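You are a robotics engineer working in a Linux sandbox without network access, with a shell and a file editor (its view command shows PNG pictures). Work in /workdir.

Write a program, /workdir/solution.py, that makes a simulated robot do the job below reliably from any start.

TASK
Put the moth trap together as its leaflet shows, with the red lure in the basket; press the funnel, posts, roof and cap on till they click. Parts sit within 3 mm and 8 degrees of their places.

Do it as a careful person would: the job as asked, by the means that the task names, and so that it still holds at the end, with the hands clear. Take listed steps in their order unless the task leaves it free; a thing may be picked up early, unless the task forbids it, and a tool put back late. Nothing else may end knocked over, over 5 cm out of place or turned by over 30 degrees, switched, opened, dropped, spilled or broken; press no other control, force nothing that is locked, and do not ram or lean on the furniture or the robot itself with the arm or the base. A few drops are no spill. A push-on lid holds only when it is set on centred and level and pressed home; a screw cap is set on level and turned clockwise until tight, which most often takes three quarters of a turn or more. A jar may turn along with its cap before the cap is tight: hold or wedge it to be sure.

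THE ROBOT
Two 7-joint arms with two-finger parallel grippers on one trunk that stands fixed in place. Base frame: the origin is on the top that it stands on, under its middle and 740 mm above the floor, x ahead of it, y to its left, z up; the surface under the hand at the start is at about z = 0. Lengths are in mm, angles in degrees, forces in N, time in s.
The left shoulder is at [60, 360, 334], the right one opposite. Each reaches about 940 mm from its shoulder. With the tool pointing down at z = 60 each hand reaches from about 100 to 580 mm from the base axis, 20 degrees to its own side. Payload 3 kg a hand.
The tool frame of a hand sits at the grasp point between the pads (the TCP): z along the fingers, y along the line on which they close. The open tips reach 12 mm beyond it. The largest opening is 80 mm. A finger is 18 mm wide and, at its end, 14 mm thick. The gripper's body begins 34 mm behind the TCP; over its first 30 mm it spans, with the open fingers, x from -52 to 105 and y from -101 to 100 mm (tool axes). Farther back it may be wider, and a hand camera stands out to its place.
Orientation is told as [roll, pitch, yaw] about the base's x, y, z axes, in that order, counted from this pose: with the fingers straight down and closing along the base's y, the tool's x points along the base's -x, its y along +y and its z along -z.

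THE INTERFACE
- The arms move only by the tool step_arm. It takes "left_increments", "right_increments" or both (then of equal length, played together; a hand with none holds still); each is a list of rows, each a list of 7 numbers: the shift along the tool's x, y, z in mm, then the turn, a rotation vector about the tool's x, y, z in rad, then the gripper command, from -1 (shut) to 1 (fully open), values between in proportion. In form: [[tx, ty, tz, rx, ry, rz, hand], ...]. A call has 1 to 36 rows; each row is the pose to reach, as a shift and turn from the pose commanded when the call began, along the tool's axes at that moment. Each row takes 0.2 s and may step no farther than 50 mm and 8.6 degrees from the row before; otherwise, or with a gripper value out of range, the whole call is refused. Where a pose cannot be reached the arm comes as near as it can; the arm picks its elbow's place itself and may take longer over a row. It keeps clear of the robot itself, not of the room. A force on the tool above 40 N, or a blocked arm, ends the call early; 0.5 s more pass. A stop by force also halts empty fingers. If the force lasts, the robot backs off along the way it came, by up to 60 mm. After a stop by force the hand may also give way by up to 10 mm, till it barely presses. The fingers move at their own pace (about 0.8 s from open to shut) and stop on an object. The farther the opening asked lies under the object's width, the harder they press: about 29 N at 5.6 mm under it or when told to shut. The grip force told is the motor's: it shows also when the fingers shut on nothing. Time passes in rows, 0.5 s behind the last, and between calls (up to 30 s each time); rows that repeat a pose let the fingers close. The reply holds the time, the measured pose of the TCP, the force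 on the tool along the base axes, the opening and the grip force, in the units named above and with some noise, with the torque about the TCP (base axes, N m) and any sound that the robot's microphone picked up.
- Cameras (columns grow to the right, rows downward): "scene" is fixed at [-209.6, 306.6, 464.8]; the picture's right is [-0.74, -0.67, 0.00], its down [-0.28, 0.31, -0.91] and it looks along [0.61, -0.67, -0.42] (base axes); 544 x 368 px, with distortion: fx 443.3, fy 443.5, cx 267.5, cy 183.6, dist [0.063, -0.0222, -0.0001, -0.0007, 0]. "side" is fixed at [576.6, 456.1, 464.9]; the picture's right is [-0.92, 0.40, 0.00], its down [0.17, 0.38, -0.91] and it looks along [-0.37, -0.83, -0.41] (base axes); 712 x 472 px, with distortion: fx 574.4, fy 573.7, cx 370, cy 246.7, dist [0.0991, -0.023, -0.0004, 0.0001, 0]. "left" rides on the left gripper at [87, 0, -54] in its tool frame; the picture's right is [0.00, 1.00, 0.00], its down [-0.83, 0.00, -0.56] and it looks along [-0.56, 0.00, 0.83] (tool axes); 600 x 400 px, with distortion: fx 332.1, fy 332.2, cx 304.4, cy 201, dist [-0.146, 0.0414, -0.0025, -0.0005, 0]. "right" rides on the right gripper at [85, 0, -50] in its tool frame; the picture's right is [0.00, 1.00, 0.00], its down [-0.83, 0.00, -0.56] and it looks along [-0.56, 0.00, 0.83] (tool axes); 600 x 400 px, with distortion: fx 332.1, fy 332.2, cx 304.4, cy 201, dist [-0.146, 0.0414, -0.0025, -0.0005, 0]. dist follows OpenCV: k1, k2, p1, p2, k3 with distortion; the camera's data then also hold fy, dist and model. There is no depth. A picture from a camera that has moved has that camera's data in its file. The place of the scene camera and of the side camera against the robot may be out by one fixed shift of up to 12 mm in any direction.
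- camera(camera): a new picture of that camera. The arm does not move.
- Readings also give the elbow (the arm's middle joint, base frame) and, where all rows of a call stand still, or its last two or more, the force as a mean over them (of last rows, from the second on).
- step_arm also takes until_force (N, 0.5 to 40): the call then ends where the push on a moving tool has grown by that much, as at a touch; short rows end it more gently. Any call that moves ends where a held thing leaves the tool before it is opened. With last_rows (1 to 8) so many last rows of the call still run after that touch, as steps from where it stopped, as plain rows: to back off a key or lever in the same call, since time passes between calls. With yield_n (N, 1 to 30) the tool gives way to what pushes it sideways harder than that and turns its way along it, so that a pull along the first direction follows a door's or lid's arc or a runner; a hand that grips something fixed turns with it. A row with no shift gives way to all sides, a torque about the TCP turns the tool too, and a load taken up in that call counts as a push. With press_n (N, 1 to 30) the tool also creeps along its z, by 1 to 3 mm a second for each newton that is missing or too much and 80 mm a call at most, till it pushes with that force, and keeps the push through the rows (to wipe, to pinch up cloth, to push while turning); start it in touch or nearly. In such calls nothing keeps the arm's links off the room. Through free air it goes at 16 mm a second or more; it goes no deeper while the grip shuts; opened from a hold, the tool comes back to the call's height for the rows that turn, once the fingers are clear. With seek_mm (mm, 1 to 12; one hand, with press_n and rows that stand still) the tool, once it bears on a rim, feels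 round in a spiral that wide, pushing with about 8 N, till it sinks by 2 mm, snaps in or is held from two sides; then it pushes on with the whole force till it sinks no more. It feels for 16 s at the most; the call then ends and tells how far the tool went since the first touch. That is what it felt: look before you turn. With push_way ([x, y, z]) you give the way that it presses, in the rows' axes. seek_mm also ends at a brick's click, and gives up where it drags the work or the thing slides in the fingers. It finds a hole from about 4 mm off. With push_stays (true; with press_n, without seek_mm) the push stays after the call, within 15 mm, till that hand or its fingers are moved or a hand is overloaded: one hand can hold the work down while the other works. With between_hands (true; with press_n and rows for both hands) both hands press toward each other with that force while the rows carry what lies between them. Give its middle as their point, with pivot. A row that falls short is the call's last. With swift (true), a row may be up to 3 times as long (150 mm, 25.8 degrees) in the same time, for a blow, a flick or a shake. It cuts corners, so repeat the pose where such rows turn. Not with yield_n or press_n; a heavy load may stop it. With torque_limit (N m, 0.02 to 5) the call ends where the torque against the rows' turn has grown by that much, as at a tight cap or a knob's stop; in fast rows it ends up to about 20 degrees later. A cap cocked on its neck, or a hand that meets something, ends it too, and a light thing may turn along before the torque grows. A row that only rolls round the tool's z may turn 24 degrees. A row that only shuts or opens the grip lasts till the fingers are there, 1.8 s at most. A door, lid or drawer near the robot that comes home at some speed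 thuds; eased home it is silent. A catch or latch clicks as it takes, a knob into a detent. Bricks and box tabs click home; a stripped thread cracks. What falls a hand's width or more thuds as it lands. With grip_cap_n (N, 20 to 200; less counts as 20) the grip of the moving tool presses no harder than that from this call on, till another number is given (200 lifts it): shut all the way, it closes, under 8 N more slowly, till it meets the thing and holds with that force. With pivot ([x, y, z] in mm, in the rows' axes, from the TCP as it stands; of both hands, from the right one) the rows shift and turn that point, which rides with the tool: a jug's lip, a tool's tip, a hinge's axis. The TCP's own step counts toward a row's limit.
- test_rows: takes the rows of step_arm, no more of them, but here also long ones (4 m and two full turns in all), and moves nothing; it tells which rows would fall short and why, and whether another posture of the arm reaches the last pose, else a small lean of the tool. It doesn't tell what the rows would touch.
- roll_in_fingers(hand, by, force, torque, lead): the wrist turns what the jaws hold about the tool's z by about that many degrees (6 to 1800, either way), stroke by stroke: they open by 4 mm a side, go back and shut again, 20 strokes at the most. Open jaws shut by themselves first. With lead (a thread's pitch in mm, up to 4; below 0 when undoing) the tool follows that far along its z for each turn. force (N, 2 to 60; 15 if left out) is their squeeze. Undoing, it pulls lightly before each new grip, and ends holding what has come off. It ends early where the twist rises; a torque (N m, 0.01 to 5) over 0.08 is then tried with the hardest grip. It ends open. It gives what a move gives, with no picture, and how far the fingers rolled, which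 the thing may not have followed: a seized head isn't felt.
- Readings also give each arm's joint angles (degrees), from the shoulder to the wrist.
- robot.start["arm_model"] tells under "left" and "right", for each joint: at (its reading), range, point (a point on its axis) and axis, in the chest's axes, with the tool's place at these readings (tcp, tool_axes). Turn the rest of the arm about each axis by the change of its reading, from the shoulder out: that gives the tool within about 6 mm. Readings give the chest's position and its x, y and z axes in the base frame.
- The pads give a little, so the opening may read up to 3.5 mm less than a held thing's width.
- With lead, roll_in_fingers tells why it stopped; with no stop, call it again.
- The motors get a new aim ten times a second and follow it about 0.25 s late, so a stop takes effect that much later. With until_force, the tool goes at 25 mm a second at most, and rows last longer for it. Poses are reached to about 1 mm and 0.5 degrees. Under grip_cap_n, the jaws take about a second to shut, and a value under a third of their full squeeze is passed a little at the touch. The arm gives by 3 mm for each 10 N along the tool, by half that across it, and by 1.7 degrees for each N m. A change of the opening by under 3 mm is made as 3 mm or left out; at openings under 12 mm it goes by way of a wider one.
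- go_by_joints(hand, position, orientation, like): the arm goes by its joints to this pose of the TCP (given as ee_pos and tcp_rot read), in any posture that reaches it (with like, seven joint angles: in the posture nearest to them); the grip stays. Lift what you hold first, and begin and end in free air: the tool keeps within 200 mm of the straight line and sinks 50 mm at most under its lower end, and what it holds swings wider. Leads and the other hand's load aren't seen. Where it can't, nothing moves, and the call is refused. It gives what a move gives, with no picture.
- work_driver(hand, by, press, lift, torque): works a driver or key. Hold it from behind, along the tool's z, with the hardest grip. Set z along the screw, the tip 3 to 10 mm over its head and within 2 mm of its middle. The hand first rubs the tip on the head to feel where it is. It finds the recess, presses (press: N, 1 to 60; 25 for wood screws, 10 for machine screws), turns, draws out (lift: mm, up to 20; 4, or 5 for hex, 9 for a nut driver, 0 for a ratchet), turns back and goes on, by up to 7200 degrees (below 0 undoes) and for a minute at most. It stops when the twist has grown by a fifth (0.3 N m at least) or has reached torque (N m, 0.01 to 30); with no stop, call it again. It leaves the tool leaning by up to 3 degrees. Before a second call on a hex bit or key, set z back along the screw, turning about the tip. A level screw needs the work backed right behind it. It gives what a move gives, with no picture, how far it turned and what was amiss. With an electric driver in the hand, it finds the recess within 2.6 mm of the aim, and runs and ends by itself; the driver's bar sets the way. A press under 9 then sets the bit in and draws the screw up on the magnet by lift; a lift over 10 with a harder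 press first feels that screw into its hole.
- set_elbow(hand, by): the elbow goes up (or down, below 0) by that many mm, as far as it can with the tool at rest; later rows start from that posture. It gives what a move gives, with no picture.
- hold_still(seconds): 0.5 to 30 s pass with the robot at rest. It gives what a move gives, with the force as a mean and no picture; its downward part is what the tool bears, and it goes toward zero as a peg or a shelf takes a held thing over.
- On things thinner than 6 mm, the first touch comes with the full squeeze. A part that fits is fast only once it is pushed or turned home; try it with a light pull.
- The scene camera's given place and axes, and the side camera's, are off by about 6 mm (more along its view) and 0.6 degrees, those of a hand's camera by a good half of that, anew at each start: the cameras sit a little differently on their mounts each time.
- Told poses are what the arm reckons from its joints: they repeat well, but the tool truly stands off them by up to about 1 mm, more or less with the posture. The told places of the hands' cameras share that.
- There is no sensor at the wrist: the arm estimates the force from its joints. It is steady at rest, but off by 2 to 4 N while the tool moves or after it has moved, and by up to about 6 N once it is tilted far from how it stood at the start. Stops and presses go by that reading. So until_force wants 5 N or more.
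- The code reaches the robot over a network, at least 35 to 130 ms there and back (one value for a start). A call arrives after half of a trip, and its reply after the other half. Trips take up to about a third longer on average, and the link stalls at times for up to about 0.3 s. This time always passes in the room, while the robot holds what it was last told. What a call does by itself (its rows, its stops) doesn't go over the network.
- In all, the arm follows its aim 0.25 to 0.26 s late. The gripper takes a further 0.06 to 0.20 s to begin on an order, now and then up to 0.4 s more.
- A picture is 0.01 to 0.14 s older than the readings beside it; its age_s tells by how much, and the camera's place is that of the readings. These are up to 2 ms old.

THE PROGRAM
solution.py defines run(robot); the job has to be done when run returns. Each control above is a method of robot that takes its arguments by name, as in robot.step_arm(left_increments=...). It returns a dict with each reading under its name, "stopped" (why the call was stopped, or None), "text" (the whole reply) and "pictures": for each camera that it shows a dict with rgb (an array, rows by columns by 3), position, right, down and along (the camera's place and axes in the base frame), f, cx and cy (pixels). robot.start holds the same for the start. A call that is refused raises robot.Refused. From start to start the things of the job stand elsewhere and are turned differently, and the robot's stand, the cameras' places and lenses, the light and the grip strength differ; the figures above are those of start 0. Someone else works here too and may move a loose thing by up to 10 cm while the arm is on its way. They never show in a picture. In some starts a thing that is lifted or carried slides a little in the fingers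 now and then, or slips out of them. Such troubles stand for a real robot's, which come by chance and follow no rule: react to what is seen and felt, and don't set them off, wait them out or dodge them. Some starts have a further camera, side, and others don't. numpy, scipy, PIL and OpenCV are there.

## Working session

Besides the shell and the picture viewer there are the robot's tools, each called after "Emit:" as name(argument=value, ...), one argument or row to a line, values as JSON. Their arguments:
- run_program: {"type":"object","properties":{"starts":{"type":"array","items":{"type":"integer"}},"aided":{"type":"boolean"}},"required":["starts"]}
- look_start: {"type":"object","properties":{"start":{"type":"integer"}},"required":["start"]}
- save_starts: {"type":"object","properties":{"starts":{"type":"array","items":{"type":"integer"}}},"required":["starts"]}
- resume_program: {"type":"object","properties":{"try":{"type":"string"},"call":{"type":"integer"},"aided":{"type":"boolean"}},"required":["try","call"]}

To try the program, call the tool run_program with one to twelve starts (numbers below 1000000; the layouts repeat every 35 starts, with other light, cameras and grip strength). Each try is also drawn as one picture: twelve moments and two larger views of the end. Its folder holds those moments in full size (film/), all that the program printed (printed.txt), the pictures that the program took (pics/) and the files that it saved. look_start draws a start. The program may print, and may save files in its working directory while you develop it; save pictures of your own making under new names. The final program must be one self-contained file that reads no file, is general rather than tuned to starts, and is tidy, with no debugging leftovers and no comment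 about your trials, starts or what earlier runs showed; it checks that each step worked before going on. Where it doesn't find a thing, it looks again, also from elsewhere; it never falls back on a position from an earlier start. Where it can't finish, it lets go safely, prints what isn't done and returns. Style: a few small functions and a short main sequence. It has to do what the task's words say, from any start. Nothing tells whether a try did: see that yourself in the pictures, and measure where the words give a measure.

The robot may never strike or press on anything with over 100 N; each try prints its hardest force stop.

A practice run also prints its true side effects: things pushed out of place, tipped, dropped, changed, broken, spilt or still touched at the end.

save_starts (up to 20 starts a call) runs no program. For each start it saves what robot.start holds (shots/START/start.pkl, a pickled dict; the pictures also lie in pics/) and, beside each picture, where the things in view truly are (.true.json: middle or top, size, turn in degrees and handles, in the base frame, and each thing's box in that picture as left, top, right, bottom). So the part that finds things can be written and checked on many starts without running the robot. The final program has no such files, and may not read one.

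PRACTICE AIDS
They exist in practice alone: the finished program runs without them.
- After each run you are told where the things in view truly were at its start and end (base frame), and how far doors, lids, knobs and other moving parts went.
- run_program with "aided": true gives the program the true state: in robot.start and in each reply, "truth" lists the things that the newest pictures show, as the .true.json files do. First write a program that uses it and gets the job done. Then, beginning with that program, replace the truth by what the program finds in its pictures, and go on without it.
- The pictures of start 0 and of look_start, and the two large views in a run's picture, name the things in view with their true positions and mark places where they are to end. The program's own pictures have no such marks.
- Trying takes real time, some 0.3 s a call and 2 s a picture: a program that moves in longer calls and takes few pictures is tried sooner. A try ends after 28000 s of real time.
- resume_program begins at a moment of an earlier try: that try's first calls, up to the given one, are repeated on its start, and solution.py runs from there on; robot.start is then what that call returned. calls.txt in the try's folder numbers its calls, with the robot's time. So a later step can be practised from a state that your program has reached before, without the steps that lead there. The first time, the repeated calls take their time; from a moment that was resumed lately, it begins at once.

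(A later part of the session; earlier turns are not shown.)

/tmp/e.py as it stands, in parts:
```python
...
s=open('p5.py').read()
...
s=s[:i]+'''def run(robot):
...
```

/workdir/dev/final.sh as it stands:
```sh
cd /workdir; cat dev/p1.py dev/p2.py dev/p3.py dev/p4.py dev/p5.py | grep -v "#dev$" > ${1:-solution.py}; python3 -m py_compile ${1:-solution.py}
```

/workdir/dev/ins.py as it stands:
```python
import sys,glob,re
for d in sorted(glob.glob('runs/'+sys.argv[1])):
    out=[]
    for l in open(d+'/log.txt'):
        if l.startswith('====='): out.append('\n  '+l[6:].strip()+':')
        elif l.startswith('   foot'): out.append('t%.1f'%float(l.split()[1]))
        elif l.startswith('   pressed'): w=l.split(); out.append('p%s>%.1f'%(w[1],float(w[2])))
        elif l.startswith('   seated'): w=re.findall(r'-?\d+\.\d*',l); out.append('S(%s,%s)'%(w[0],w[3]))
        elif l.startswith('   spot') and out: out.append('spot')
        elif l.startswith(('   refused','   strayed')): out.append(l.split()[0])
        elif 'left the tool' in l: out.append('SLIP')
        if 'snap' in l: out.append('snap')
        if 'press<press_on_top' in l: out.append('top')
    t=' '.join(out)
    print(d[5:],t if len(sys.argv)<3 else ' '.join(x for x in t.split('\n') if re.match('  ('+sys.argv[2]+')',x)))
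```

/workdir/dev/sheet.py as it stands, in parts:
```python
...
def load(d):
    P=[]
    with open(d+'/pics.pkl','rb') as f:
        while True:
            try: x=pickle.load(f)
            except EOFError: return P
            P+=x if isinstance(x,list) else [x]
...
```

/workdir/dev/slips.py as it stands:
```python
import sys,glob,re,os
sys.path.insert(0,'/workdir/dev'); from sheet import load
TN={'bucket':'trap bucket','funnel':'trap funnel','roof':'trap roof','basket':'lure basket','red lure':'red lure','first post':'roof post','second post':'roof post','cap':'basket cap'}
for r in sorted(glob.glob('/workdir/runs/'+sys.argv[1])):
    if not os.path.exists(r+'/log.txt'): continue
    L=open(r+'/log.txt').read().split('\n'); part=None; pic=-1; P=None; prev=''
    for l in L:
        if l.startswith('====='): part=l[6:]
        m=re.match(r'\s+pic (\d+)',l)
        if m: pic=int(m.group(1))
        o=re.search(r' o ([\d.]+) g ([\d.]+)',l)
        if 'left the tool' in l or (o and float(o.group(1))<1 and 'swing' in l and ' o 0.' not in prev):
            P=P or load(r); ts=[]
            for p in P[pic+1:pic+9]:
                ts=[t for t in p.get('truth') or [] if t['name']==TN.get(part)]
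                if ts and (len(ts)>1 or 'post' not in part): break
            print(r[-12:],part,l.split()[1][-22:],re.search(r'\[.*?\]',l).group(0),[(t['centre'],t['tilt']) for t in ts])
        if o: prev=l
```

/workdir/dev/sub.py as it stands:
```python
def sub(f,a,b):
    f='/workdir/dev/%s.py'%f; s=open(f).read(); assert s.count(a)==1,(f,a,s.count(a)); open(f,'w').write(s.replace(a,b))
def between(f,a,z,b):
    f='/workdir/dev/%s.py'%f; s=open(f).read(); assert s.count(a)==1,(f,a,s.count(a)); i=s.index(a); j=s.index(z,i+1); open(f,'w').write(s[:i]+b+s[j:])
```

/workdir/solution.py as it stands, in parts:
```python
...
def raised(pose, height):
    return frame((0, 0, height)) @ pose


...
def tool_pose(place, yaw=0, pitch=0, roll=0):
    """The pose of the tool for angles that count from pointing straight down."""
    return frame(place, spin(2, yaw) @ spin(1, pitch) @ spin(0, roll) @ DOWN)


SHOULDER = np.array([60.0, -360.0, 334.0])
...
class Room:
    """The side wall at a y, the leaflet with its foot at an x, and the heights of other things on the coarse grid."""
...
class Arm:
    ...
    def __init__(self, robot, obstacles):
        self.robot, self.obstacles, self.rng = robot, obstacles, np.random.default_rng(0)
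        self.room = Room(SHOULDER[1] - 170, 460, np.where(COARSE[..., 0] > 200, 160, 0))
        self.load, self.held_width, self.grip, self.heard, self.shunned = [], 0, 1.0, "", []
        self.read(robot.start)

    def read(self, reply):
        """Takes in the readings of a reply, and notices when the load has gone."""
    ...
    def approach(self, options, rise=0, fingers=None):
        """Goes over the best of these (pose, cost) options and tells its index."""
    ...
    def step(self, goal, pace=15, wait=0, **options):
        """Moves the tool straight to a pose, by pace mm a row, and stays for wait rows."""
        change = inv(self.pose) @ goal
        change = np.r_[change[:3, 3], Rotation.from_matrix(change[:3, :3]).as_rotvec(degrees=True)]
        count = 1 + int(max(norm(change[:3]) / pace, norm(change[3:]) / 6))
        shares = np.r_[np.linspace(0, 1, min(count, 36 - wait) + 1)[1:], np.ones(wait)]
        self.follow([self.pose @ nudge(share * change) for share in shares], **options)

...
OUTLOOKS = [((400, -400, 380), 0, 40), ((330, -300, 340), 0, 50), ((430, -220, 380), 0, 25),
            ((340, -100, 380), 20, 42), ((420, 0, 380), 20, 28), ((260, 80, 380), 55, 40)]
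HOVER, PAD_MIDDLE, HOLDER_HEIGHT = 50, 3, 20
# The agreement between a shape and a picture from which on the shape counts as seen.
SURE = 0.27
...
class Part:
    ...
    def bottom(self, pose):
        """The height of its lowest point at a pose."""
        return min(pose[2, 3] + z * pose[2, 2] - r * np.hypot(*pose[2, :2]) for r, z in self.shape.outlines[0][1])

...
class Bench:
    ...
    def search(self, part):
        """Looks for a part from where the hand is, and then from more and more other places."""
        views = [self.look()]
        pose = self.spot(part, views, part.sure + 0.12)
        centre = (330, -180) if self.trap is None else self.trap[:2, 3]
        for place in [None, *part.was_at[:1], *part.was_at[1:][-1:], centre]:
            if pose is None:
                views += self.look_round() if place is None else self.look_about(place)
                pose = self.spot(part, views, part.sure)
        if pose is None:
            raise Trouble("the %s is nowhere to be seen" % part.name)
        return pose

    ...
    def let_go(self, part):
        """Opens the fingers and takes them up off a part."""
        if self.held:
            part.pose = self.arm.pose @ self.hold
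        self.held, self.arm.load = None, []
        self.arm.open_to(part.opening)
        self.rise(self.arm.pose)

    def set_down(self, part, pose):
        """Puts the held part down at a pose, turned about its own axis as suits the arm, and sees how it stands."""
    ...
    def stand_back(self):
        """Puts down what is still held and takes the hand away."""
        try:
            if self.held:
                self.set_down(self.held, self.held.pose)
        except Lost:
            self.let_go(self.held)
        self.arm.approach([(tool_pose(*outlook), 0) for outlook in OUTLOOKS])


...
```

Emit:
run_program(
  starts=[211,213,214,215,216,217,218,220,221,222],
  aided=true,
)

```text
start 211: the program ran to its end; ended at 366 s after 225 calls; force stops 0; side effects: none; picture: runs/023_start211/film.png
truly, at the start (base frame, mm): trap bucket middle [329.0, -187.0, 43.0], turned 92.0 degrees; lure basket middle [226.0, -145.0, 22.0], turned 175.0 degrees; red lure middle [368.0, -323.0, 16.0], turned 43.0 degrees; trap funnel middle [78.0, -163.0, 22.0], turned 41.0 degrees; roof post middle [238.0, -300.0, 39.0], turned -90.0 degrees; roof post middle [290.0, -300.0, 39.0], turned -90.0 degrees; trap roof middle [338.0, -16.0, 9.0], turned -92.0 degrees; basket cap middle [260.0, -414.0, 13.0], turned 101.0 degrees; leaflet middle [565.0, -200.0, 133.0], turned -90.0 degrees; leaflet middle [563.0, 320.0, 133.0], turned -90.0 degrees
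truly, at the end (base frame, mm): trap bucket middle [380.0, -170.0, 43.0], turned 104.0 degrees; lure basket middle [381.0, -169.0, 155.0], turned 106.0 degrees; red lure middle [381.0, -170.0, 154.0], turned -13.0 degrees; trap funnel middle [380.0, -170.0, 81.0], turned 126.0 degrees; roof post middle [407.0, -208.0, 124.0], turned 164.0 degrees; roof post middle [353.0, -133.0, 124.0], turned 40.0 degrees; trap roof middle [380.0, -170.0, 155.0], turned -54.0 degrees; basket cap middle [381.0, -169.0, 180.0], turned 91.0 degrees; dosing cup middle [304.0, 320.0, 185.0], turned -90.0 degrees; lock ring middle [304.0, 320.0, 159.0], turned -90.0 degrees; leaflet middle [565.0, -200.0, 133.0], turned -90.0 degrees; hand sprayer middle [304.0, 319.0, 79.0], turned -90.0 degrees; leaflet middle [563.0, 320.0, 133.0], turned -90.0 degrees
The trap is together.

start 213: the program ran to its end; ended at 323 s after 222 calls; force stops 0; side effects: none; picture: runs/023_start213/film.png
truly, at the start (base frame, mm): trap bucket middle [409.0, -207.0, 43.0], turned 41.0 degrees; lure basket middle [358.0, -448.0, 22.0], turned -26.0 degrees; red lure middle [237.0, -313.0, 16.0], turned 39.0 degrees; trap funnel middle [163.0, -111.0, 22.0], turned -80.0 degrees; roof post middle [288.0, -300.0, 39.0], turned -90.0 degrees; roof post middle [340.0, -300.0, 39.0], turned -90.0 degrees; trap roof middle [398.0, 1.0, 9.0], turned -101.0 degrees; basket cap middle [293.0, -138.0, 13.0], turned -143.0 degrees; leaflet middle [621.0, -207.0, 133.0], turned -90.0 degrees; cracked barrel middle [329.0, 135.0, 58.0], turned -90.0 degrees; leaflet middle [613.0, 320.0, 133.0], turned -90.0 degrees; dosing cup middle [354.0, 320.0, 185.0], turned -90.0 degrees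; lock ring middle [354.0, 320.0, 159.0], turned -90.0 degrees
truly, at the end (base frame, mm): trap bucket middle [424.0, -188.0, 43.0], turned 41.0 degrees; lure basket middle [425.0, -187.0, 155.0], turned -28.0 degrees; red lure middle [425.0, -187.0, 154.0], turned 40.0 degrees; trap funnel middle [424.0, -188.0, 81.0], turned 180.0 degrees; roof post middle [470.0, -188.0, 124.0], turned 162.0 degrees; roof post middle [378.0, -187.0, 124.0], turned -84.0 degrees; trap roof middle [424.0, -188.0, 155.0], turned 180.0 degrees; basket cap middle [425.0, -187.0, 180.0], turned -146.0 degrees; dosing cup middle [354.0, 320.0, 185.0], turned -90.0 degrees; lock ring middle [354.0, 320.0, 159.0], turned -90.0 degrees; leaflet middle [621.0, -207.0, 133.0], turned -90.0 degrees; hand sprayer middle [354.0, 319.0, 79.0], turned -90.0 degrees
The trap is together.

start 214: the program ran to its end; ended at 300 s after 202 calls; force stops 0; side effects: none; picture: runs/023_start214/film.png
truly, at the start (base frame, mm): trap bucket middle [317.0, -159.0, 43.0], turned -85.0 degrees; lure basket middle [454.0, -420.0, 22.0], turned 123.0 degrees; red lure middle [438.0, -266.0, 16.0], turned 61.0 degrees; trap funnel middle [251.0, 41.0, 22.0], turned -157.0 degrees; roof post middle [288.0, -250.0, 39.0], turned -90.0 degrees; roof post middle [340.0, -250.0, 39.0], turned -90.0 degrees; trap roof middle [427.0, 3.0, 9.0], turned -97.0 degrees; basket cap middle [248.0, -427.0, 13.0], turned -157.0 degrees; leaflet middle [615.0, -150.0, 133.0], turned -90.0 degrees; cracked barrel middle [329.0, 185.0, 58.0], turned -90.0 degrees; dosing cup middle [354.0, 370.0, 185.0], turned -90.0 degrees; lock ring middle [354.0, 370.0, 159.0], turned -90.0 degrees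; hand sprayer middle [354.0, 369.0, 79.0], turned -90.0 degrees; leaflet middle [613.0, 370.0, 133.0], turned -90.0 degrees
truly, at the end (base frame, mm): trap bucket middle [301.0, -113.0, 43.0], turned -81.0 degrees; lure basket middle [302.0, -113.0, 155.0], turned 180.0 degrees; red lure middle [303.0, -113.0, 154.0], turned 94.0 degrees; trap funnel middle [301.0, -113.0, 81.0], turned 180.0 degrees; roof post middle [255.0, -113.0, 124.0], turned -20.0 degrees; roof post middle [347.0, -113.0, 124.0], turned -100.0 degrees; trap roof middle [301.0, -113.0, 155.0], turned 0.0 degrees; basket cap middle [302.0, -113.0, 180.0], turned -85.0 degrees; dosing cup middle [354.0, 370.0, 185.0], turned -90.0 degrees; lock ring middle [354.0, 370.0, 159.0], turned -90.0 degrees; leaflet middle [615.0, -150.0, 133.0], turned -90.0 degrees; hand sprayer middle [354.0, 369.0, 79.0], turned -90.0 degrees; leaflet middle [613.0, 370.0, 133.0], turned -90.0 degrees
The trap is together.

start 215: the program ran to its end; ended at 271 s after 185 calls; force stops 0; side effects: none; picture: runs/023_start215/film.png
truly, at the start (base frame, mm): trap bucket middle [252.0, -55.0, 43.0], turned 177.0 degrees; lure basket middle [424.0, -347.0, 22.0], turned 41.0 degrees; red lure middle [254.0, -471.0, 16.0], turned 168.0 degrees; trap funnel middle [192.0, -231.0, 22.0], turned 41.0 degrees; roof post middle [288.0, -350.0, 39.0], turned -90.0 degrees; roof post middle [340.0, -350.0, 39.0], turned -90.0 degrees; trap roof middle [432.0, -110.0, 9.0], turned -90.0 degrees; basket cap middle [444.0, -289.0, 13.0], turned -74.0 degrees; cracked barrel middle [329.0, 85.0, 58.0], turned -90.0 degrees; dosing cup middle [354.0, 270.0, 185.0], turned -90.0 degrees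; lock ring middle [354.0, 270.0, 159.0], turned -90.0 degrees; leaflet middle [616.0, -252.0, 133.0], turned -90.0 degrees; hand sprayer middle [354.0, 269.0, 79.0], turned -90.0 degrees; leaflet middle [613.0, 270.0, 133.0], turned -90.0 degrees
truly, at the end (base frame, mm): trap bucket middle [255.0, -51.0, 43.0], turned 177.0 degrees; lure basket middle [256.0, -50.0, 155.0], turned 97.0 degrees; red lure middle [255.0, -51.0, 154.0], turned 175.0 degrees; trap funnel middle [255.0, -51.0, 81.0], turned 26.0 degrees; roof post middle [296.0, -31.0, 124.0], turned -130.0 degrees; roof post middle [213.0, -71.0, 124.0], turned -64.0 degrees; trap roof middle [255.0, -51.0, 155.0], turned -155.0 degrees; basket cap middle [256.0, -50.0, 180.0], turned -20.0 degrees; dosing cup middle [354.0, 270.0, 185.0], turned -90.0 degrees; lock ring middle [354.0, 270.0, 159.0], turned -90.0 degrees; leaflet middle [616.0, -252.0, 133.0], turned -90.0 degrees; hand sprayer middle [354.0, 269.0, 79.0], turned -90.0 degrees
The trap is together.

start 216: the program ran to its end; ended at 325 s after 209 calls; force stops 0; side effects: none; picture: runs/023_start216/film.png
truly, at the start (base frame, mm): trap bucket middle [374.0, -164.0, 43.0], turned -12.0 degrees; lure basket middle [257.0, -147.0, 22.0], turned -1.0 degrees; red lure middle [401.0, -300.0, 16.0], turned 55.0 degrees; trap funnel middle [158.0, 4.0, 22.0], turned 36.0 degrees; roof post middle [288.0, -250.0, 39.0], turned -90.0 degrees; roof post middle [340.0, -250.0, 39.0], turned -90.0 degrees; trap roof middle [382.0, 16.0, 9.0], turned 125.0 degrees; basket cap middle [289.0, -322.0, 13.0], turned 96.0 degrees; leaflet middle [618.0, -160.0, 133.0], turned -89.0 degrees; leaflet middle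 [613.0, 370.0, 133.0], turned -90.0 degrees; cracked barrel middle [329.0, 185.0, 58.0], turned -90.0 degrees
truly, at the end (base frame, mm): trap bucket middle [428.0, -121.0, 43.0], turned 6.0 degrees; lure basket middle [429.0, -121.0, 155.0], turned 18.0 degrees; trap funnel middle [428.0, -121.0, 81.0], turned 18.0 degrees; roof post middle [385.0, -136.0, 124.0], turned -77.0 degrees; roof post middle [472.0, -107.0, 124.0], turned -74.0 degrees; trap roof middle [428.0, -121.0, 155.0], turned -162.0 degrees; basket cap middle [429.0, -121.0, 180.0], turned 114.0 degrees; dosing cup middle [354.0, 370.0, 185.0], turned -90.0 degrees; lock ring middle [354.0, 370.0, 159.0], turned -90.0 degrees; hand sprayer middle [354.0, 369.0, 79.0], turned -90.0 degrees; leaflet middle [618.0, -160.0, 133.0], turned -89.0 degrees; leaflet middle [613.0, 370.0, 133.0], turned -90.0 degrees
The trap is together.

start 217: the program ran to its end; ended at 322 s after 205 calls; force stops 1, the hardest at 50 N; side effects: none; picture: runs/023_start217/film.png
truly, at the start (base frame, mm): trap bucket middle [182.0, -161.0, 43.0], turned -171.0 degrees; lure basket middle [376.0, -241.0, 22.0], turned -167.0 degrees; red lure middle [273.0, -417.0, 16.0], turned -177.0 degrees; trap funnel middle [182.0, -7.0, 22.0], turned -13.0 degrees; roof post middle [238.0, -250.0, 39.0], turned -90.0 degrees; roof post middle [290.0, -250.0, 39.0], turned -90.0 degrees; trap roof middle [354.0, -51.0, 9.0], turned -72.0 degrees; basket cap middle [395.0, -430.0, 13.0], turned 178.0 degrees; leaflet middle [565.0, -150.0, 133.0], turned -90.0 degrees
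truly, at the end (base frame, mm): trap bucket middle [246.0, -109.0, 43.0], turned -156.0 degrees; lure basket middle [246.0, -109.0, 155.0], turned -137.0 degrees; red lure middle [246.0, -109.0, 154.0], turned 152.0 degrees; trap funnel middle [246.0, -109.0, 81.0], turned -45.0 degrees; roof post middle [213.0, -77.0, 124.0], turned -2.0 degrees; roof post middle [278.0, -142.0, 124.0], turned -105.0 degrees; trap roof middle [246.0, -109.0, 155.0], turned -46.0 degrees; basket cap middle [246.0, -109.0, 180.0], turned -136.0 degrees; dosing cup middle [304.0, 370.0, 185.0], turned -90.0 degrees; leaflet middle [565.0, -150.0, 133.0], turned -90.0 degrees; lock ring middle [304.0, 370.0, 159.0], turned -90.0 degrees; hand sprayer middle [304.0, 369.0, 79.0], turned -90.0 degrees; leaflet middle [563.0, 370.0, 133.0], turned -90.0 degrees
The trap is together.

start 218: the program ran to its end; ended at 313 s after 206 calls; force stops 0; side effects: none; picture: runs/023_start218/film.png
truly, at the start (base frame, mm): trap bucket middle [341.0, -143.0, 43.0], turned -88.0 degrees; lure basket middle [389.0, -369.0, 22.0], turned -163.0 degrees; red lure middle [448.0, -203.0, 16.0], turned -96.0 degrees; trap funnel middle [187.0, -21.0, 22.0], turned -68.0 degrees; roof post middle [288.0, -250.0, 39.0], turned -90.0 degrees; roof post middle [340.0, -250.0, 39.0], turned -90.0 degrees; trap roof middle [398.0, 18.0, 9.0], turned -67.0 degrees; basket cap middle [373.0, -307.0, 13.0], turned 21.0 degrees; leaflet middle [616.0, -147.0, 133.0], turned -90.0 degrees; cracked barrel middle [329.0, 185.0, 58.0], turned -90.0 degrees; lock ring middle [354.0, 370.0, 159.0], turned -90.0 degrees; leaflet middle [613.0, 370.0, 133.0], turned -90.0 degrees
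truly, at the end (base frame, mm): trap bucket middle [312.0, -101.0, 43.0], turned -93.0 degrees; lure basket middle [313.0, -101.0, 155.0], turned -136.0 degrees; red lure middle [314.0, -100.0, 154.0], turned -99.0 degrees; trap funnel middle [312.0, -101.0, 81.0], turned 178.0 degrees; roof post middle [266.0, -100.0, 124.0], turned -96.0 degrees; roof post middle [358.0, -102.0, 124.0], turned -91.0 degrees; trap roof middle [312.0, -101.0, 155.0], turned -2.0 degrees; basket cap middle [313.0, -101.0, 180.0], turned 19.0 degrees; lock ring middle [354.0, 370.0, 159.0], turned -90.0 degrees; leaflet middle [616.0, -147.0, 133.0], turned -90.0 degrees; hand sprayer middle [354.0, 369.0, 79.0], turned -90.0 degrees; leaflet middle [613.0, 370.0, 133.0], turned -90.0 degrees
The trap is together.

start 220: the program ran to its end; ended at 309 s after 205 calls; force stops 0; side effects: none; picture: runs/023_start220/film.png
truly, at the start (base frame, mm): trap bucket middle [388.0, -151.0, 43.0], turned 116.0 degrees; lure basket middle [142.0, -230.0, 22.0], turned 52.0 degrees; red lure middle [258.0, -72.0, 16.0], turned 113.0 degrees; trap funnel middle [133.0, -70.0, 22.0], turned 5.0 degrees; roof post middle [288.0, -250.0, 39.0], turned -90.0 degrees; roof post middle [340.0, -250.0, 39.0], turned -90.0 degrees; trap roof middle [336.0, 34.0, 9.0], turned -84.0 degrees; basket cap middle [346.0, -322.0, 13.0], turned -138.0 degrees; leaflet middle [615.0, -150.0, 133.0], turned -90.0 degrees; cracked barrel middle [329.0, 185.0, 58.0], turned -90.0 degrees; dosing cup middle [354.0, 370.0, 185.0], turned -90.0 degrees; lock ring middle [354.0, 370.0, 159.0], turned -90.0 degrees; leaflet middle [613.0, 370.0, 133.0], turned -90.0 degrees
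truly, at the end (base frame, mm): trap bucket middle [412.0, -105.0, 43.0], turned 115.0 degrees; lure basket middle [413.0, -104.0, 155.0], turned 134.0 degrees; red lure middle [413.0, -105.0, 154.0], turned 114.0 degrees; trap funnel middle [412.0, -105.0, 81.0], turned 0.0 degrees; roof post middle [366.0, -105.0, 124.0], turned -76.0 degrees; roof post middle [458.0, -105.0, 124.0], turned -91.0 degrees; trap roof middle [412.0, -105.0, 155.0], turned 0.0 degrees; basket cap middle [413.0, -104.0, 180.0], turned -140.0 degrees; dosing cup middle [354.0, 370.0, 185.0], turned -90.0 degrees; lock ring middle [354.0, 370.0, 159.0], turned -90.0 degrees; hand sprayer middle [354.0, 369.0, 79.0], turned -90.0 degrees; leaflet middle [615.0, -150.0, 133.0], turned -90.0 degrees; leaflet middle [613.0, 370.0, 133.0], turned -90.0 degrees
The trap is together.

start 221: the program ran to its end; ended at 316 s after 205 calls; force stops 0; side effects: none; picture: runs/023_start221/film.png
truly, at the start (base frame, mm): trap bucket middle [169.0, -180.0, 43.0], turned 86.0 degrees; lure basket middle [361.0, -399.0, 22.0], turned 114.0 degrees; red lure middle [341.0, -342.0, 16.0], turned -146.0 degrees; trap funnel middle [182.0, -47.0, 22.0], turned -90.0 degrees; roof post middle [288.0, -250.0, 39.0], turned -90.0 degrees; roof post middle [340.0, -250.0, 39.0], turned -90.0 degrees; trap roof middle [353.0, -41.0, 9.0], turned -93.0 degrees; basket cap middle [395.0, -209.0, 13.0], turned -29.0 degrees; leaflet middle [615.0, -150.0, 133.0], turned -90.0 degrees; cracked barrel middle [329.0, 185.0, 58.0], turned -90.0 degrees
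truly, at the end (base frame, mm): trap bucket middle [209.0, 88.0, 43.0], turned -171.0 degrees; lure basket middle [210.0, 89.0, 155.0], turned 90.0 degrees; red lure middle [209.0, 88.0, 154.0], turned -147.0 degrees; trap funnel middle [209.0, 88.0, 81.0], turned -70.0 degrees; roof post middle [225.0, 45.0, 124.0], turned -163.0 degrees; roof post middle [194.0, 131.0, 124.0], turned -152.0 degrees; trap roof middle [209.0, 88.0, 155.0], turned -70.0 degrees; basket cap middle [210.0, 89.0, 180.0], turned 34.0 degrees; hand sprayer middle [354.0, 369.0, 79.0], turned -90.0 degrees; leaflet middle [615.0, -150.0, 133.0], turned -90.0 degrees; cracked barrel middle [329.0, 185.0, 58.0], turned -90.0 degrees; leaflet middle [613.0, 370.0, 133.0], turned -90.0 degrees
The trap is together.

start 222: the program ran to its end; ended at 309 s after 211 calls; force stops 0; side effects: none; picture: runs/023_start222/film.png
truly, at the start (base frame, mm): trap bucket middle [204.0, -224.0, 43.0], turned 168.0 degrees; lure basket middle [439.0, -212.0, 22.0], turned 54.0 degrees; red lure middle [462.0, -319.0, 16.0], turned 152.0 degrees; trap funnel middle [251.0, 13.0, 22.0], turned -172.0 degrees; roof post middle [288.0, -250.0, 39.0], turned -90.0 degrees; roof post middle [340.0, -250.0, 39.0], turned -90.0 degrees; trap roof middle [417.0, -48.0, 9.0], turned -101.0 degrees; basket cap middle [416.0, -346.0, 13.0], turned -138.0 degrees; leaflet middle [620.0, -157.0, 133.0], turned -90.0 degrees
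truly, at the end (base frame, mm): trap bucket middle [289.0, -122.0, 43.0], turned 165.0 degrees; lure basket middle [290.0, -122.0, 155.0], turned 40.0 degrees; red lure middle [290.0, -121.0, 154.0], turned 165.0 degrees; trap funnel middle [289.0, -122.0, 81.0], turned 45.0 degrees; roof post middle [257.0, -155.0, 124.0], turned -62.0 degrees; roof post middle [322.0, -90.0, 124.0], turned -151.0 degrees; trap roof middle [289.0, -122.0, 155.0], turned -135.0 degrees; basket cap middle [290.0, -122.0, 180.0], turned -91.0 degrees; dosing cup middle [354.0, 370.0, 185.0], turned -90.0 degrees; lock ring middle [354.0, 370.0, 159.0], turned -90.0 degrees; leaflet middle [620.0, -157.0, 133.0], turned -90.0 degrees; hand sprayer middle [354.0, 369.0, 79.0], turned -90.0 degrees; leaflet middle [613.0, 370.0, 133.0], turned -90.0 degrees
The trap is together.
```

View /workdir/runs/023_start221/film.png

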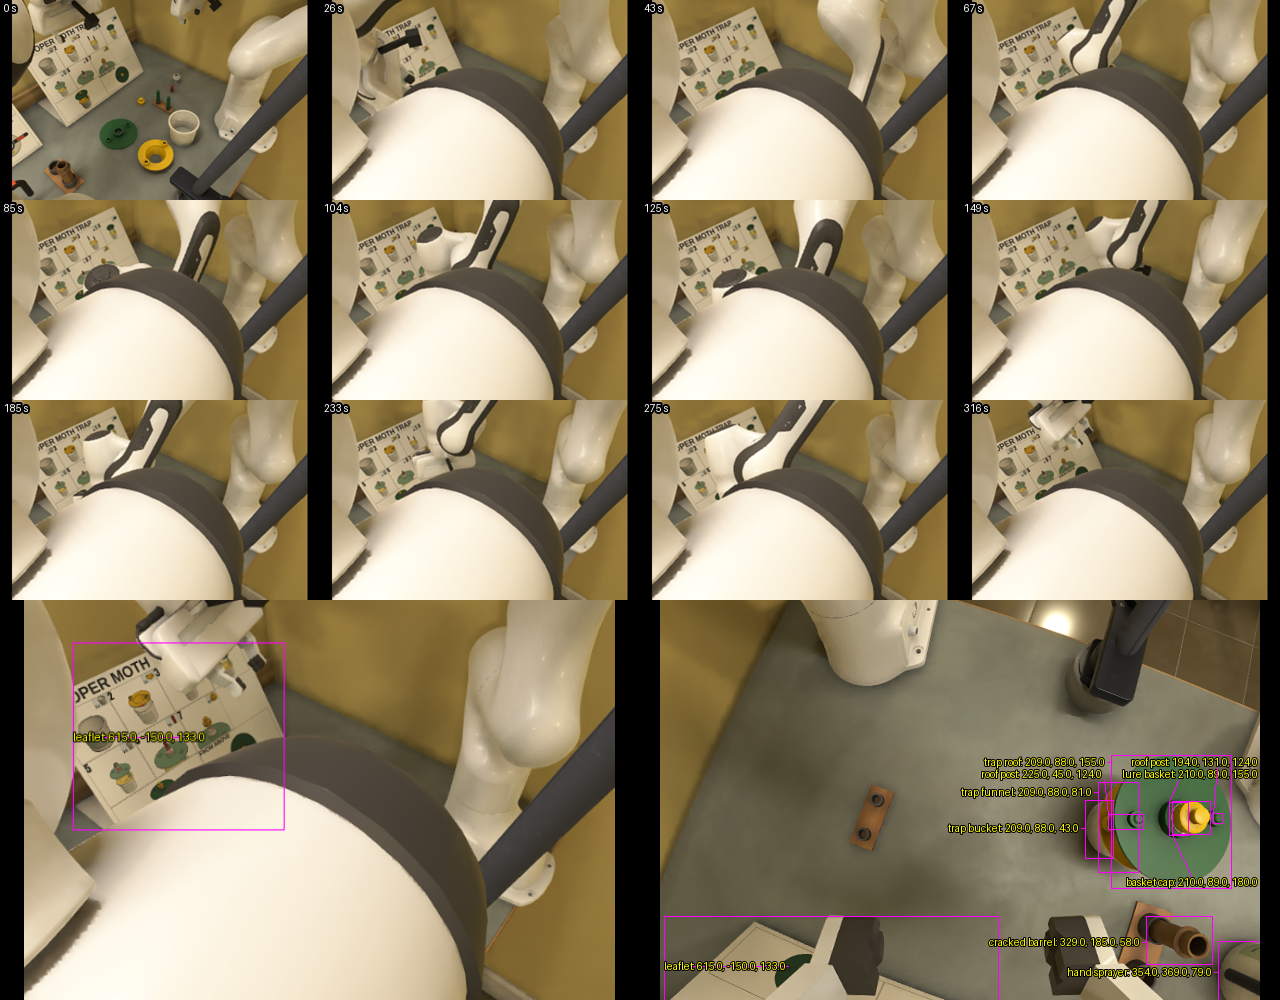

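```bash
cd /workdir; grep -n -i "force\b\|stopp\|40 N" runs/023_start217/log.txt | head; python3 dev/slips.py "023*"; grep -c "refused\|strayed" runs/023*/log.txt; grep -n "body\|leant\|out of reach\|blocked" runs/023*/log.txt | cut -c1-250 | head; cat runs/023*/printed.txt | sort | uniq -c
```

```text
96:    93.5 follow<step<press [ 241.1 -116.   101.4] [  0.   -0.1 166.1] F [ 0.6 -0.2  0.7] o 79.9 g 0.1 [  29   -9   29  173   16   16 -124] heard: snap stopped in row 3 (right hand): the force on the tool passed its limit at 50 N (the readings are from after the stop); the commanded pose is now the me
runs/023_start211/log.txt:0
runs/023_start213/log.txt:0
runs/023_start214/log.txt:0
runs/023_start215/log.txt:0
runs/023_start216/log.txt:0
runs/023_start217/log.txt:0
runs/023_start218/log.txt:0
runs/023_start220/log.txt:0
runs/023_start221/log.txt:0
runs/023_start222/log.txt:0
     10 The trap is together.
```

```bash
cd /workdir; sed -n 72,104p runs/023_start217/log.txt | cut -c1-330; python3 dev/ins.py "02[23]*" funnel | cut -c1-250
```

```text
   trap 0.65 [-2.1 -0.4 -0.7 -0.1  0.3  0. ]
    73.6 follow<step<line_up [ 275.3 -147.4  152. ] [   0.3  -11.7 -133.9] F [ 0.5  0.3 -0.7] o 18.1 g 34.9 [  46  -16   -1  165   -1   42 -180]
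    74.6 follow<step<line_up [ 274.1 -148.2  142. ] [   0.3  -11.7 -133.9] F [0.3 0.  0.8] o 18.1 g 35.5 [  46  -14   -1  166   -1   40 -180]
     pic 15 t110 HELD funnel d=[ 1.  -0.1 -0.4] tilt 0/0
   held 0.55 [ 0.  -0.  -0.  -0.  -0.  -0.1] 0.55 [ 0.  0.  0. -0. -0. -0.] 0.55 [ 0.  -0.1 -0.  -0.  -0.  -0.1] 0.55 [-0.1 -0.5 -0.2 -0.   0.1 -0.4]
   trap 0.46 [ 0.3 -0.2 -0.4 -0.1  0.4 -0. ]
    76.2 follow<step<line_up [ 276.6 -147.2  134.7] [   0.3  -11.8 -133.9] F [ 1.2 -1.   0.1] o 18.1 g 35.2 [  46  -12   -1  166   -1   39 -180]
     pic 16 t113 HELD funnel d=[ 1.2  0.3 -0.5] tilt 0/0
   held 0.56 [-0. -0. -0. -0. -0. -0.] 0.55 [-0. -0. -0. -0. -0.  0.] 0.56 [-0. -0. -0. -0.  0. -0.] 0.56 [-0.1 -0.1 -0.  -0.1  0.  -0. ]
   trap 0.38 [-0.1 -0.  -0.3  0.2  0.1  0. ]
   off [ 1.3  0.2 -0.5  0.1 -0.  -0. ]
    80.8 follow<step<insert [ 275.9 -147.6  105.5] [   0.6  -11.9 -134. ] F [0.2 0.4 3.6] o 18.1 g 34.6 [  45   -6   -1  166   -2   32 -180] TOUCH
   foot 59.69666634432064 tight 60
    82.0 follow<step<open_to [ 275.5 -148.   105.6] [   0.6  -11.9 -134. ] F [-0.4  0.   1.3] o 40.2 g 0.1 [  45   -6   -1  166   -2   32 -180]
    83.6 follow<step<rise [ 275.3 -148.4  155.9] [   0.6  -11.8 -134. ] F [0.7 0.6 0.1] o 40.2 g 0.1 [  45  -17   -1  165   -2   43 -180]
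     pic 17 t122
   seated 0.64 [-0.3 -0.9  1.2 -0.1  0.1  0.6]
    85.5 follow<step<open_to [ 275.3 -148.4  155.6] [   0.6  -11.9 -134. ] F [0.7 0.6 0. ] o 79.9 g 0.0 [  45  -17   -1  165   -2   43 -180]
   choose 26 gap, dex [32.9, 0.19] [  31.  -23.   29.  173.   23.   30. -128.]
    87.6 swing<travel<approach [ 241.1 -116.9  150.4] [  0.    0.2 166.2] F [0.9 0.1 0.8] o 79.9 g 0.0 [  33  -23   27  173   20   29 -126]
     pic 18 t126
   seated 0.65 [-0.5  0.7  1.  -0.1  0.3 -0.2]
    90.5 follow<step<press_on_top [ 241.6 -116.1  109.3] [ -0.1  -0.1 166.1] F [-0.4 -0.8  1.3] o 79.9 g 0.1 [  30  -11   29  173   18   18 -125]
    92.3 follow<step<press_on_top [ 241.2 -116.1  102.5] [  0.   -0.1 166.1] F [-0.7  0.   1.3] o 79.9 g 0.1 [  30   -9   29  173   17   16 -124] TOUCH
    93.5 follow<step<press [ 241.1 -116.   101.4] [  0.   -0.1 166.1] F [ 0.6 -0.2  0.7] o 79.9 g 0.1 [  29   -9   29  173   16   16 -124] heard: snap stopped in row 3 (right hand): the force on the tool passed its limit at 50 N (the readings are from after the stop); the commanded pose is now the me
    95.3 follow<step<rise [ 241.2 -116.5  151.2] [ -0.1  -0.1 166.1] F [ 1.2 -0.6  0.3] o 79.9 g 0.1 [  34  -23   26  173   20   30 -126]
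===== first post
    97.0 follow<step<open_to [ 241.3 -116.4  151. ] [ -0.1  -0.1 166.1] F [ 1.2 -0.7  0.4] o 36.2 g 0.1 [  34  -23   26  173   20   29 -126]
   plan 19.0 [  1.5  -0.9  53.   46.7 -12.5 143.6] [  13.   -4.   -0.  163.   30.   53. -163.] False
   100.2 swing<travel<reach_round [ 300.7 -161.7  140.3] [  1.7 -16.1 155. ] F [-1.3 -0.3  0.1] o 36.2 g 0.0 [  26  -13   10  165   24   40 -140]
   101.6 swing<travel<reach_round [ 291.8 -251.7  106.9] [  0.  -36.3 150.1] F [-0.7  0.6 -0.2] o 36.2 g 0.1 [  17   -4   -4  163   30   53 -163]
     pic 19 t138
   close first post 0.51 [-2.1  0.5  0.   0.   0.  -0. ]
022_start177   funnel: t60.1 S(0.6,1.5) S(0.61,1.3) snap 
022_start184   funnel: t60.3 S(0.64,1.3) S(0.63,1.4) snap 
022_start190   funnel: t60.0 S(0.65,1.) S(0.66,1.1) snap 
022_start193   funnel: t60.1 S(0.66,1.5) S(0.67,2.) snap 
022_start200   funnel: t59.6 S(0.61,1.4) S(0.66,1.4) snap 
022_start204   funnel: t59.8 S(0.6,0.6) S(0.6,1.1) snap 
022_start207   funnel: refused refused refused refused refused refused refused t60.7 S(0.65,2.3) S(0.65,1.6) snap 
022_start210   funnel: t60.0 S(0.62,1.2) S(0.65,1.2) snap 
023_start211   funnel: spot t66.8 t66.9 S(0.71,1.2) S(0.66,1.1) snap 
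023_start213   funnel: t60.3 S(0.68,1.4) S(0.63,1.4) snap 
023_start214   funnel: t59.4 S(0.62,1.) S(0.65,1.) snap 
023_start215   funnel: t60.0 S(0.63,2.2) S(0.66,1.6) snap 
023_start216   funnel: t59.8 S(0.62,1.3) S(0.63,1.) snap 
023_start217   funnel: t59.7 S(0.64,1.2) S(0.65,1.) snap 
023_start218   funnel: t59.8 S(0.64,0.8) S(0.66,0.9) snap 
023_start220   funnel: t60.2 S(0.62,1.1) S(0.67,1.3) snap 
023_start221   funnel: t60.2 S(0.68,1.2) S(0.66,1.1) snap 
023_start222   funnel: t59.3 S(0.67,1.) S(0.68,1.1) snap 
```

```bash
cd /workdir; grep -H "passed its limit" runs/01[2-9]*/log.txt runs/02*/log.txt | sed 's/stopped in row/ROW/; s/(the readings.*//; s/(right hand): the force on the tool passed its limit at//' | cut -c1-260; echo; for f in runs/01[6-9]*/log.txt runs/02*/log.txt; do sed -n '/===== funnel/,/===== first/p' $f | grep "step<press " | head -1 | sed 's/.*g [0-9.]* \[/[/' | cut -c1-60 | awk -v f=$f '{print f, $0}'; done | sed 's/runs.//; s/.log.txt//' | awk '{gsub(/[\[\]]/," "); print}' | sort -k5,5n | tail -22
```

```text
runs/012_start100/log.txt:    83.1 step<press_on_top<mount_part [289.7 -80.3 101.8] [  0.2   0.  -46.7] F [-1.   1.3  3.4] o 80.1 g 0.0 [-11  -1  62 163   3  17  95] heard: snap ROW 14  74 N 
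runs/012_start100/log.txt:    84.0 step<press<press_on_top [291.9 -76.8 102. ] [  0.1   0.  -46.6] F [-0.4  0.7  0.1] o 80.1 g 0.0 [-12   0  63 162   0  17  98] ROW 2  61 N 
runs/012_start100/log.txt:    85.0 step<press<press_on_top [294.7 -75.  102.1] [  0.2   0.1 -46.6] F [1.4 2.  0.5] o 80.1 g 0.1 [-13   1  62 162  -3  18  99] ROW 3  49 N 
runs/012_start100/log.txt:    86.6 step<press<press_on_top [296.8 -72.7 101.9] [  0.2   0.  -46.7] F [ 0.7  0.6 -1.5] o 80.1 g 0.0 [-13   2  62 161  -6  18 101] ROW 3  56 N 
runs/012_start100/log.txt:    97.6 step<press<press_on_top [299.3 -70.9 101.8] [-0.2 -0.1 71.7] F [ 0.2  0.5 -1. ] o 80.1 g 0.1 [-10   2  59 161  -7  18 -16] ROW 3  61 N 
runs/012_start100/log.txt:    98.5 step<press<press_on_top [300.6 -68.9 101.8] [-0.1  0.  71.7] F [ 1.4  1.7 -1.3] o 80.1 g 0.0 [-10   3  59 160  -8  18 -15] ROW 2  74 N 
runs/012_start100/log.txt:    99.4 step<press<press_on_top [301.4 -67.5 101.7] [-0.1  0.  71.8] F [ 2.   1.8 -2.3] o 80.1 g 0.1 [-10   3  58 160 -10  18 -14] ROW 2  45 N 
runs/013_start112/log.txt:    97.9 follow<step<press [ 244.8 -117.2  101.9] [  0.   -0.1 178.9] F [-0.3  0.6 -0.4] o 79.9 g 0.0 [  55   -8   -3  173   -1   15 -125] heard: snap ROW 3  40 N 
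runs/017_start141/log.txt:    99.0 follow<step<press [ 370.  -168.9  101.5] [ 0.   0.1 31.1] F [-1.2 -1.3  4.8] o 80.1 g 0.1 [-33   0  65 163   0  18   1] heard: snap ROW 10  40 N 
runs/017_start145/log.txt:    71.6 follow<step<press [252.6 -54.5 101.4] [-0.1  0.1 61.7] F [-0.5  0.9 -0.1] o 79.8 g 0.5 [114  -1 -56 163  -2  17  -2] heard: snap ROW 3  40 N 
runs/018_start149/log.txt:   103.6 follow<step<press [ 306.7 -161.9  101.6] [ 0.   0.2 28.7] F [0.  1.9 1. ] o 79.9 g 0.0 [ 38  -6   1 171   1  16  10] heard: snap ROW 2  40 N 
runs/018_start151/log.txt:   213.7 follow<step<open_to [352.8 -40.1  17.3] [   0.     0.  -123.3] F [-1.4  0.3 -1.1] o 43.5 g 0.0 [  44   24    3  147   -7    9 -184] ROW 1  40 N 
runs/019_start160/log.txt:   139.2 swing<travel<reach_round [ 423.3 -327.6  113.9] [ 0.7 34.9  0.4] F [2.3 1.  1. ] o 28.3 g 0.1 [ 27  13 -22 138   8  65  -3] stopped  55 N 
runs/023_start217/log.txt:    93.5 follow<step<press [ 241.1 -116.   101.4] [  0.   -0.1 166.1] F [ 0.6 -0.2  0.7] o 79.9 g 0.1 [  29   -9   29  173   16   16 -124] heard: snap ROW 3  50 N 

023_start214    47   -3   -1  167    0   16 -102 
017_start144    50   -4   -3  168   -1   16 -131 
018_start154  -13  -4   2 168   1  16 107 
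019_start161   45  -4   2 168   0  16 -26  heard: snap
016_start134   -4  -4   2 169   1  16  14  heard: snap
017_start142     3   -5   -6  169   -2   16 -120 
019_start162    -1   -5   -2  169   -1   16 -138 
019_start164   47  -4   4 169   1  16 111  heard: snap
022_start177    -3   -5    0  169    0   16 -125  heard: snap
022_start204   -1  -5   0 169   0  16  10 
023_start222   43  -4   3 169   0  15  33  heard: snap
018_start157    62   -6   -1  170    0   15 -149  heard: snap
020_start166   -6  -6   0 170   0  15  25  heard: snap
016_start136  -24  -7  -2 171  -1  15 -44  heard: snap
018_start149   38  -6   1 171   1  16  10 
020_start170    65   -6    0  171    0   15 -131  heard: snap
020_start175  -14  -6   0 171   0  16 -44 
017_start140  -15  -7   0 172   0  15 -31  heard: snap
020_start171  -25  -7   0 172   0  15 -12 
016_start135    43   -9   26  173   15   15 -107  heard: snap
017_start147    53   -8    1  173    0   15 -110  heard: snap
023_start217    29   -9   29  173   16   16 -124  heard: snap stopped in 
```

```bash
cd /workdir; sh dev/final.sh; wc -l solution.py; grep -n -i "LOG(\|TRACE\|WATCH\|#dev\|truth\|open(\|pickle\|self.why\|best_why\|self.spare\|trial\|practice" solution.py; grep -n "#" solution.py | cut -c1-170; awk 'length>120' solution.py | wc -l; python3 -m pyflakes solution.py 2>&1 | head
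```

```text
1401 solution.py
575:        trials = rng.normal(size=(count, 6)) * spread * scope
577:            at = np.float32(pixels + np.tensordot(trials, slopes, 1))
579:            best = np.argsort((((trials + change) / spread) ** 2).sum(1) - 200 * agreement)[:20]
580:            step, quality = trials[best[0]], agreement[best[0]]
581:            scatter = rng.normal(size=(400, 20)) @ (trials[best] - trials[best].mean(0)) / 7
582:            trials = np.r_[trials[best], np.repeat(trials[best], 20, 0) + scatter]
608:    return np.log(cv2.blur(np.float32(view.picture["rgb"]), (3, 3)) + 4)
23:# ---------------------------------------------------------------- poses and kinematics
146:# ---------------------------------------------------------------- keeping clear
148:# Balls (x, y, z, radius) that cover each link, in its own axes.
159:# Balls for the wider berth that the controller keeps between the hand and the robot's body.
162:# Upright cylinders (x, y, radius, top) of the robot's fixed parts: both bases and the mast's foot.
164:# Balls that cover the mast and the right arm's base.
188:# A fine and a coarse grid of points on the table.
267:# ---------------------------------------------------------------- the arm
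413:# ---------------------------------------------------------------- the parts
496:# ---------------------------------------------------------------- seeing
587:# ---------------------------------------------------------------- finding things on the table
695:# ---------------------------------------------------------------- the job
698:# Places of the tool (x, y, z), yaw and pitch from which the hand camera sees the table.
702:# The agreement between a shape and a picture from which on the shape counts as seen.
855:    # ------------------------------------------------------------ looking
1017:        if self.held.shape is not LURE:  # too little of the lure shows to tell a turn
1049:    # ------------------------------------------------------------ planning
1139:    # ------------------------------------------------------------ handling
0
python3.13: No module named pyflakes
```

```bash
cd /workdir; cat > /tmp/endchk.py <<'EOF'
import pickle,glob,sys,numpy as np
for d in sorted(glob.glob('runs/'+sys.argv[1])):
    last={}
    try: f=open(d+'/pics.pkl','rb')
    except: continue
    while True:
        try: p=pickle.load(f)
        except EOFError: break
        for t in p.get('truth') or []:
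            last[t['name']]=t
    if 'trap bucket' not in last: continue
    b=np.array(last['trap bucket']['centre'])
    print(d[5:],' '.join('%s(%s|%s)'%(n.split()[-1],','.join('%.1f'%v for v in np.array(last[n]['centre'])-b*[1,1,0]),last[n]['tilt']) for n in ['trap funnel','trap roof','lure basket','red lure','basket cap']))
EOF
python3 /tmp/endchk.py "02[23]*"; python3 /tmp/endchk.py "018*"
```

```text
022_start177 funnel(0.0,0.0,81.0|0) roof(0.0,0.0,155.0|0) basket(1.0,-1.0,155.0|0) lure(0.0,1.0,154.0|0) cap(1.0,-1.0,180.0|0)
022_start184 funnel(0.0,0.0,81.0|0) roof(0.0,0.0,155.0|0) basket(0.0,0.0,155.0|0) lure(0.0,1.0,154.0|0) cap(0.0,0.0,180.0|0)
022_start190 funnel(0.0,0.0,81.0|0) roof(0.0,0.0,155.0|0) basket(1.0,1.0,155.0|0) lure(1.0,0.0,154.0|0) cap(1.0,1.0,180.0|0)
022_start193 funnel(0.0,0.0,81.0|0) roof(0.0,0.0,155.0|0) basket(-1.0,0.0,155.0|0) lure(0.0,-1.0,154.0|0) cap(-1.0,0.0,180.0|0)
022_start200 funnel(0.0,0.0,81.0|0) roof(0.0,0.0,155.0|0) basket(0.0,1.0,155.0|0) lure(0.0,1.0,154.0|0) cap(0.0,1.0,180.0|0)
022_start204 funnel(0.0,0.0,81.0|0) roof(0.0,0.0,155.0|0) basket(0.0,-1.0,155.0|0) lure(-1.0,-1.0,154.0|0) cap(0.0,-1.0,180.0|0)
022_start207 funnel(0.0,0.0,81.0|0) roof(0.0,0.0,155.0|0) basket(1.0,1.0,155.0|0) lure(0.0,1.0,154.0|0) cap(1.0,1.0,180.0|0)
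022_start210 funnel(0.0,0.0,81.0|0) roof(0.0,0.0,155.0|0) basket(0.0,0.0,155.0|0) lure(0.0,0.0,154.0|0) cap(0.0,0.0,180.0|0)
023_start211 funnel(0.0,0.0,81.0|0) roof(0.0,0.0,155.0|0) basket(1.0,1.0,155.0|0) lure(1.0,0.0,154.0|0) cap(1.0,1.0,180.0|0)
023_start213 funnel(0.0,0.0,81.0|0) roof(0.0,0.0,155.0|0) basket(1.0,1.0,155.0|0) lure(1.0,1.0,154.0|0) cap(1.0,1.0,180.0|0)
023_start214 funnel(0.0,0.0,81.0|0) roof(0.0,0.0,155.0|0) basket(1.0,0.0,155.0|0) lure(2.0,0.0,154.0|0) cap(1.0,0.0,180.0|0)
023_start215 funnel(0.0,0.0,81.0|0) roof(0.0,0.0,155.0|0) basket(1.0,1.0,155.0|0) lure(0.0,0.0,154.0|0) cap(1.0,1.0,180.0|0)
023_start216 funnel(0.0,0.0,81.0|0) roof(0.0,0.0,155.0|0) basket(1.0,0.0,155.0|0) lure(0.0,-1.0,154.0|0) cap(1.0,0.0,180.0|0)
023_start217 funnel(0.0,0.0,81.0|0) roof(0.0,0.0,155.0|0) basket(0.0,0.0,155.0|0) lure(0.0,0.0,154.0|0) cap(0.0,0.0,180.0|0)
023_start218 funnel(0.0,0.0,81.0|0) roof(0.0,0.0,155.0|0) basket(1.0,0.0,155.0|0) lure(2.0,1.0,154.0|0) cap(1.0,0.0,180.0|0)
023_start220 funnel(0.0,0.0,81.0|0) roof(0.0,0.0,155.0|0) basket(1.0,1.0,155.0|0) lure(1.0,0.0,154.0|0) cap(1.0,1.0,180.0|0)
023_start221 funnel(0.0,0.0,81.0|0) roof(0.0,0.0,155.0|0) basket(1.0,1.0,155.0|0) lure(0.0,0.0,154.0|0) cap(1.0,1.0,180.0|0)
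023_start222 funnel(0.0,0.0,81.0|0) roof(0.0,0.0,155.0|0) basket(1.0,0.0,155.0|0) lure(1.0,1.0,154.0|0) cap(1.0,0.0,180.0|0)
018_start148 funnel(0.0,0.0,81.0|0) roof(0.0,0.0,155.0|0) basket(0.0,0.0,155.0|0) lure(0.0,0.0,154.0|0) cap(0.0,0.0,180.0|0)
018_start149 funnel(0.0,0.0,81.0|0) roof(0.0,0.0,155.0|0) basket(1.0,1.0,155.0|0) lure(0.0,1.0,154.0|0) cap(1.0,1.0,180.0|0)
018_start150 funnel(0.0,0.0,81.0|0) roof(0.0,0.0,155.0|0) basket(1.0,1.0,155.0|0) lure(1.0,0.0,154.0|0) cap(1.0,1.0,180.0|0)
018_start151 funnel(0.0,0.0,81.0|0) roof(0.0,0.0,155.0|0) basket(0.0,1.0,155.0|0) lure(-1.0,1.0,154.0|0) cap(0.0,1.0,180.0|0)
018_start152 funnel(0.0,0.0,81.0|0) roof(0.0,0.0,155.0|0) basket(1.0,1.0,155.0|0) lure(0.0,0.0,154.0|0) cap(1.0,1.0,180.0|0)
018_start153 funnel(0.0,0.0,81.0|0) roof(0.0,0.0,155.0|0) basket(1.0,0.0,155.0|0) lure(0.0,0.0,154.0|0) cap(1.0,0.0,180.0|0)
018_start154 funnel(0.0,0.0,81.0|0) roof(0.0,0.0,155.0|0) basket(1.0,0.0,155.0|0) lure(-1.0,0.0,154.0|0) cap(1.0,0.0,180.0|0)
018_start155 funnel(0.0,0.0,81.0|0) roof(0.0,0.0,155.0|0) basket(1.0,0.0,155.0|0) lure(2.0,0.0,154.0|0) cap(1.0,0.0,180.0|0)
018_start156 funnel(0.0,0.0,81.0|0) roof(0.0,0.0,155.0|0) basket(0.0,0.0,155.0|0) lure(1.0,-1.0,154.0|0) cap(0.0,0.0,180.0|0)
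018_start157 funnel(0.0,0.0,81.0|0) roof(0.0,0.0,155.0|0) basket(1.0,0.0,155.0|0) lure(0.0,-1.0,154.0|0) cap(1.0,0.0,180.0|0)
018_start158 funnel(0.0,0.0,81.0|0) roof(0.0,0.0,155.0|0) basket(0.0,0.0,155.0|0) lure(-1.0,1.0,154.0|0) cap(0.0,0.0,180.0|0)
018_start159 funnel(0.0,0.0,81.0|0) roof(0.0,0.0,155.0|0) basket(0.0,1.0,155.0|0) lure(0.0,0.0,154.0|0) cap(0.0,1.0,180.0|0)
```

```bash
cd /workdir/dev; cat > e_tmp.py <<'EOF'
from sub import *
import re
s=open('p3.py').read(); s=re.sub(r'\btrials\b','samples',s); open('p3.py','w').write(s)
sub('p5','''        """Puts down what is still held and takes the hand away."""
        try:
            if self.held:
                self.set_down(self.held, self.held.pose)
        except Lost:
            self.let_go(self.held)
        self.arm.approach([(tool_pose(*outlook), 0) for outlook in OUTLOOKS])
''','''        """Puts down what is still held, where it came from or else under the hand, and takes the hand away."""
        arm, part = self.arm, self.held
        try:
            if part:
                self.set_down(part, part.pose)
        except Trouble as why:
            if self.held and not isinstance(why, Lost):
                arm.step(raised(arm.pose, -part.bottom(arm.pose @ self.hold)), pace=5, until_force=5)
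            self.let_go(part)
        arm.approach([(tool_pose(*outlook), 0) for outlook in OUTLOOKS])
''')
sub('p5','''        centre = (330, -180) if self.trap is None else self.trap[:2, 3]
''','''        centre = MIDDLE_OF_REACH if self.trap is None else self.trap[:2, 3]
''')
sub('p5','''HOVER, PAD_MIDDLE, HOLDER_HEIGHT = 50, 3, 20
''','''MIDDLE_OF_REACH = (330, -180)
HOVER, PAD_MIDDLE, HOLDER_HEIGHT = 50, 3, 20
''')
sub('p2','''        self.room = Room(SHOULDER[1] - 170''','''        # Until it has been seen, the room counts as narrow and the table as full.
        self.room = Room(SHOULDER[1] - 170''')
EOF
python3 e_tmp.py; rm e_tmp.py; cd ..; sh dev/final.sh; awk 'length>120' solution.py; cp solution.py dev/final_v1.py; md5sum solution.py
```

```text
bb43853ace833931ffe7d49376af467d  solution.py
```

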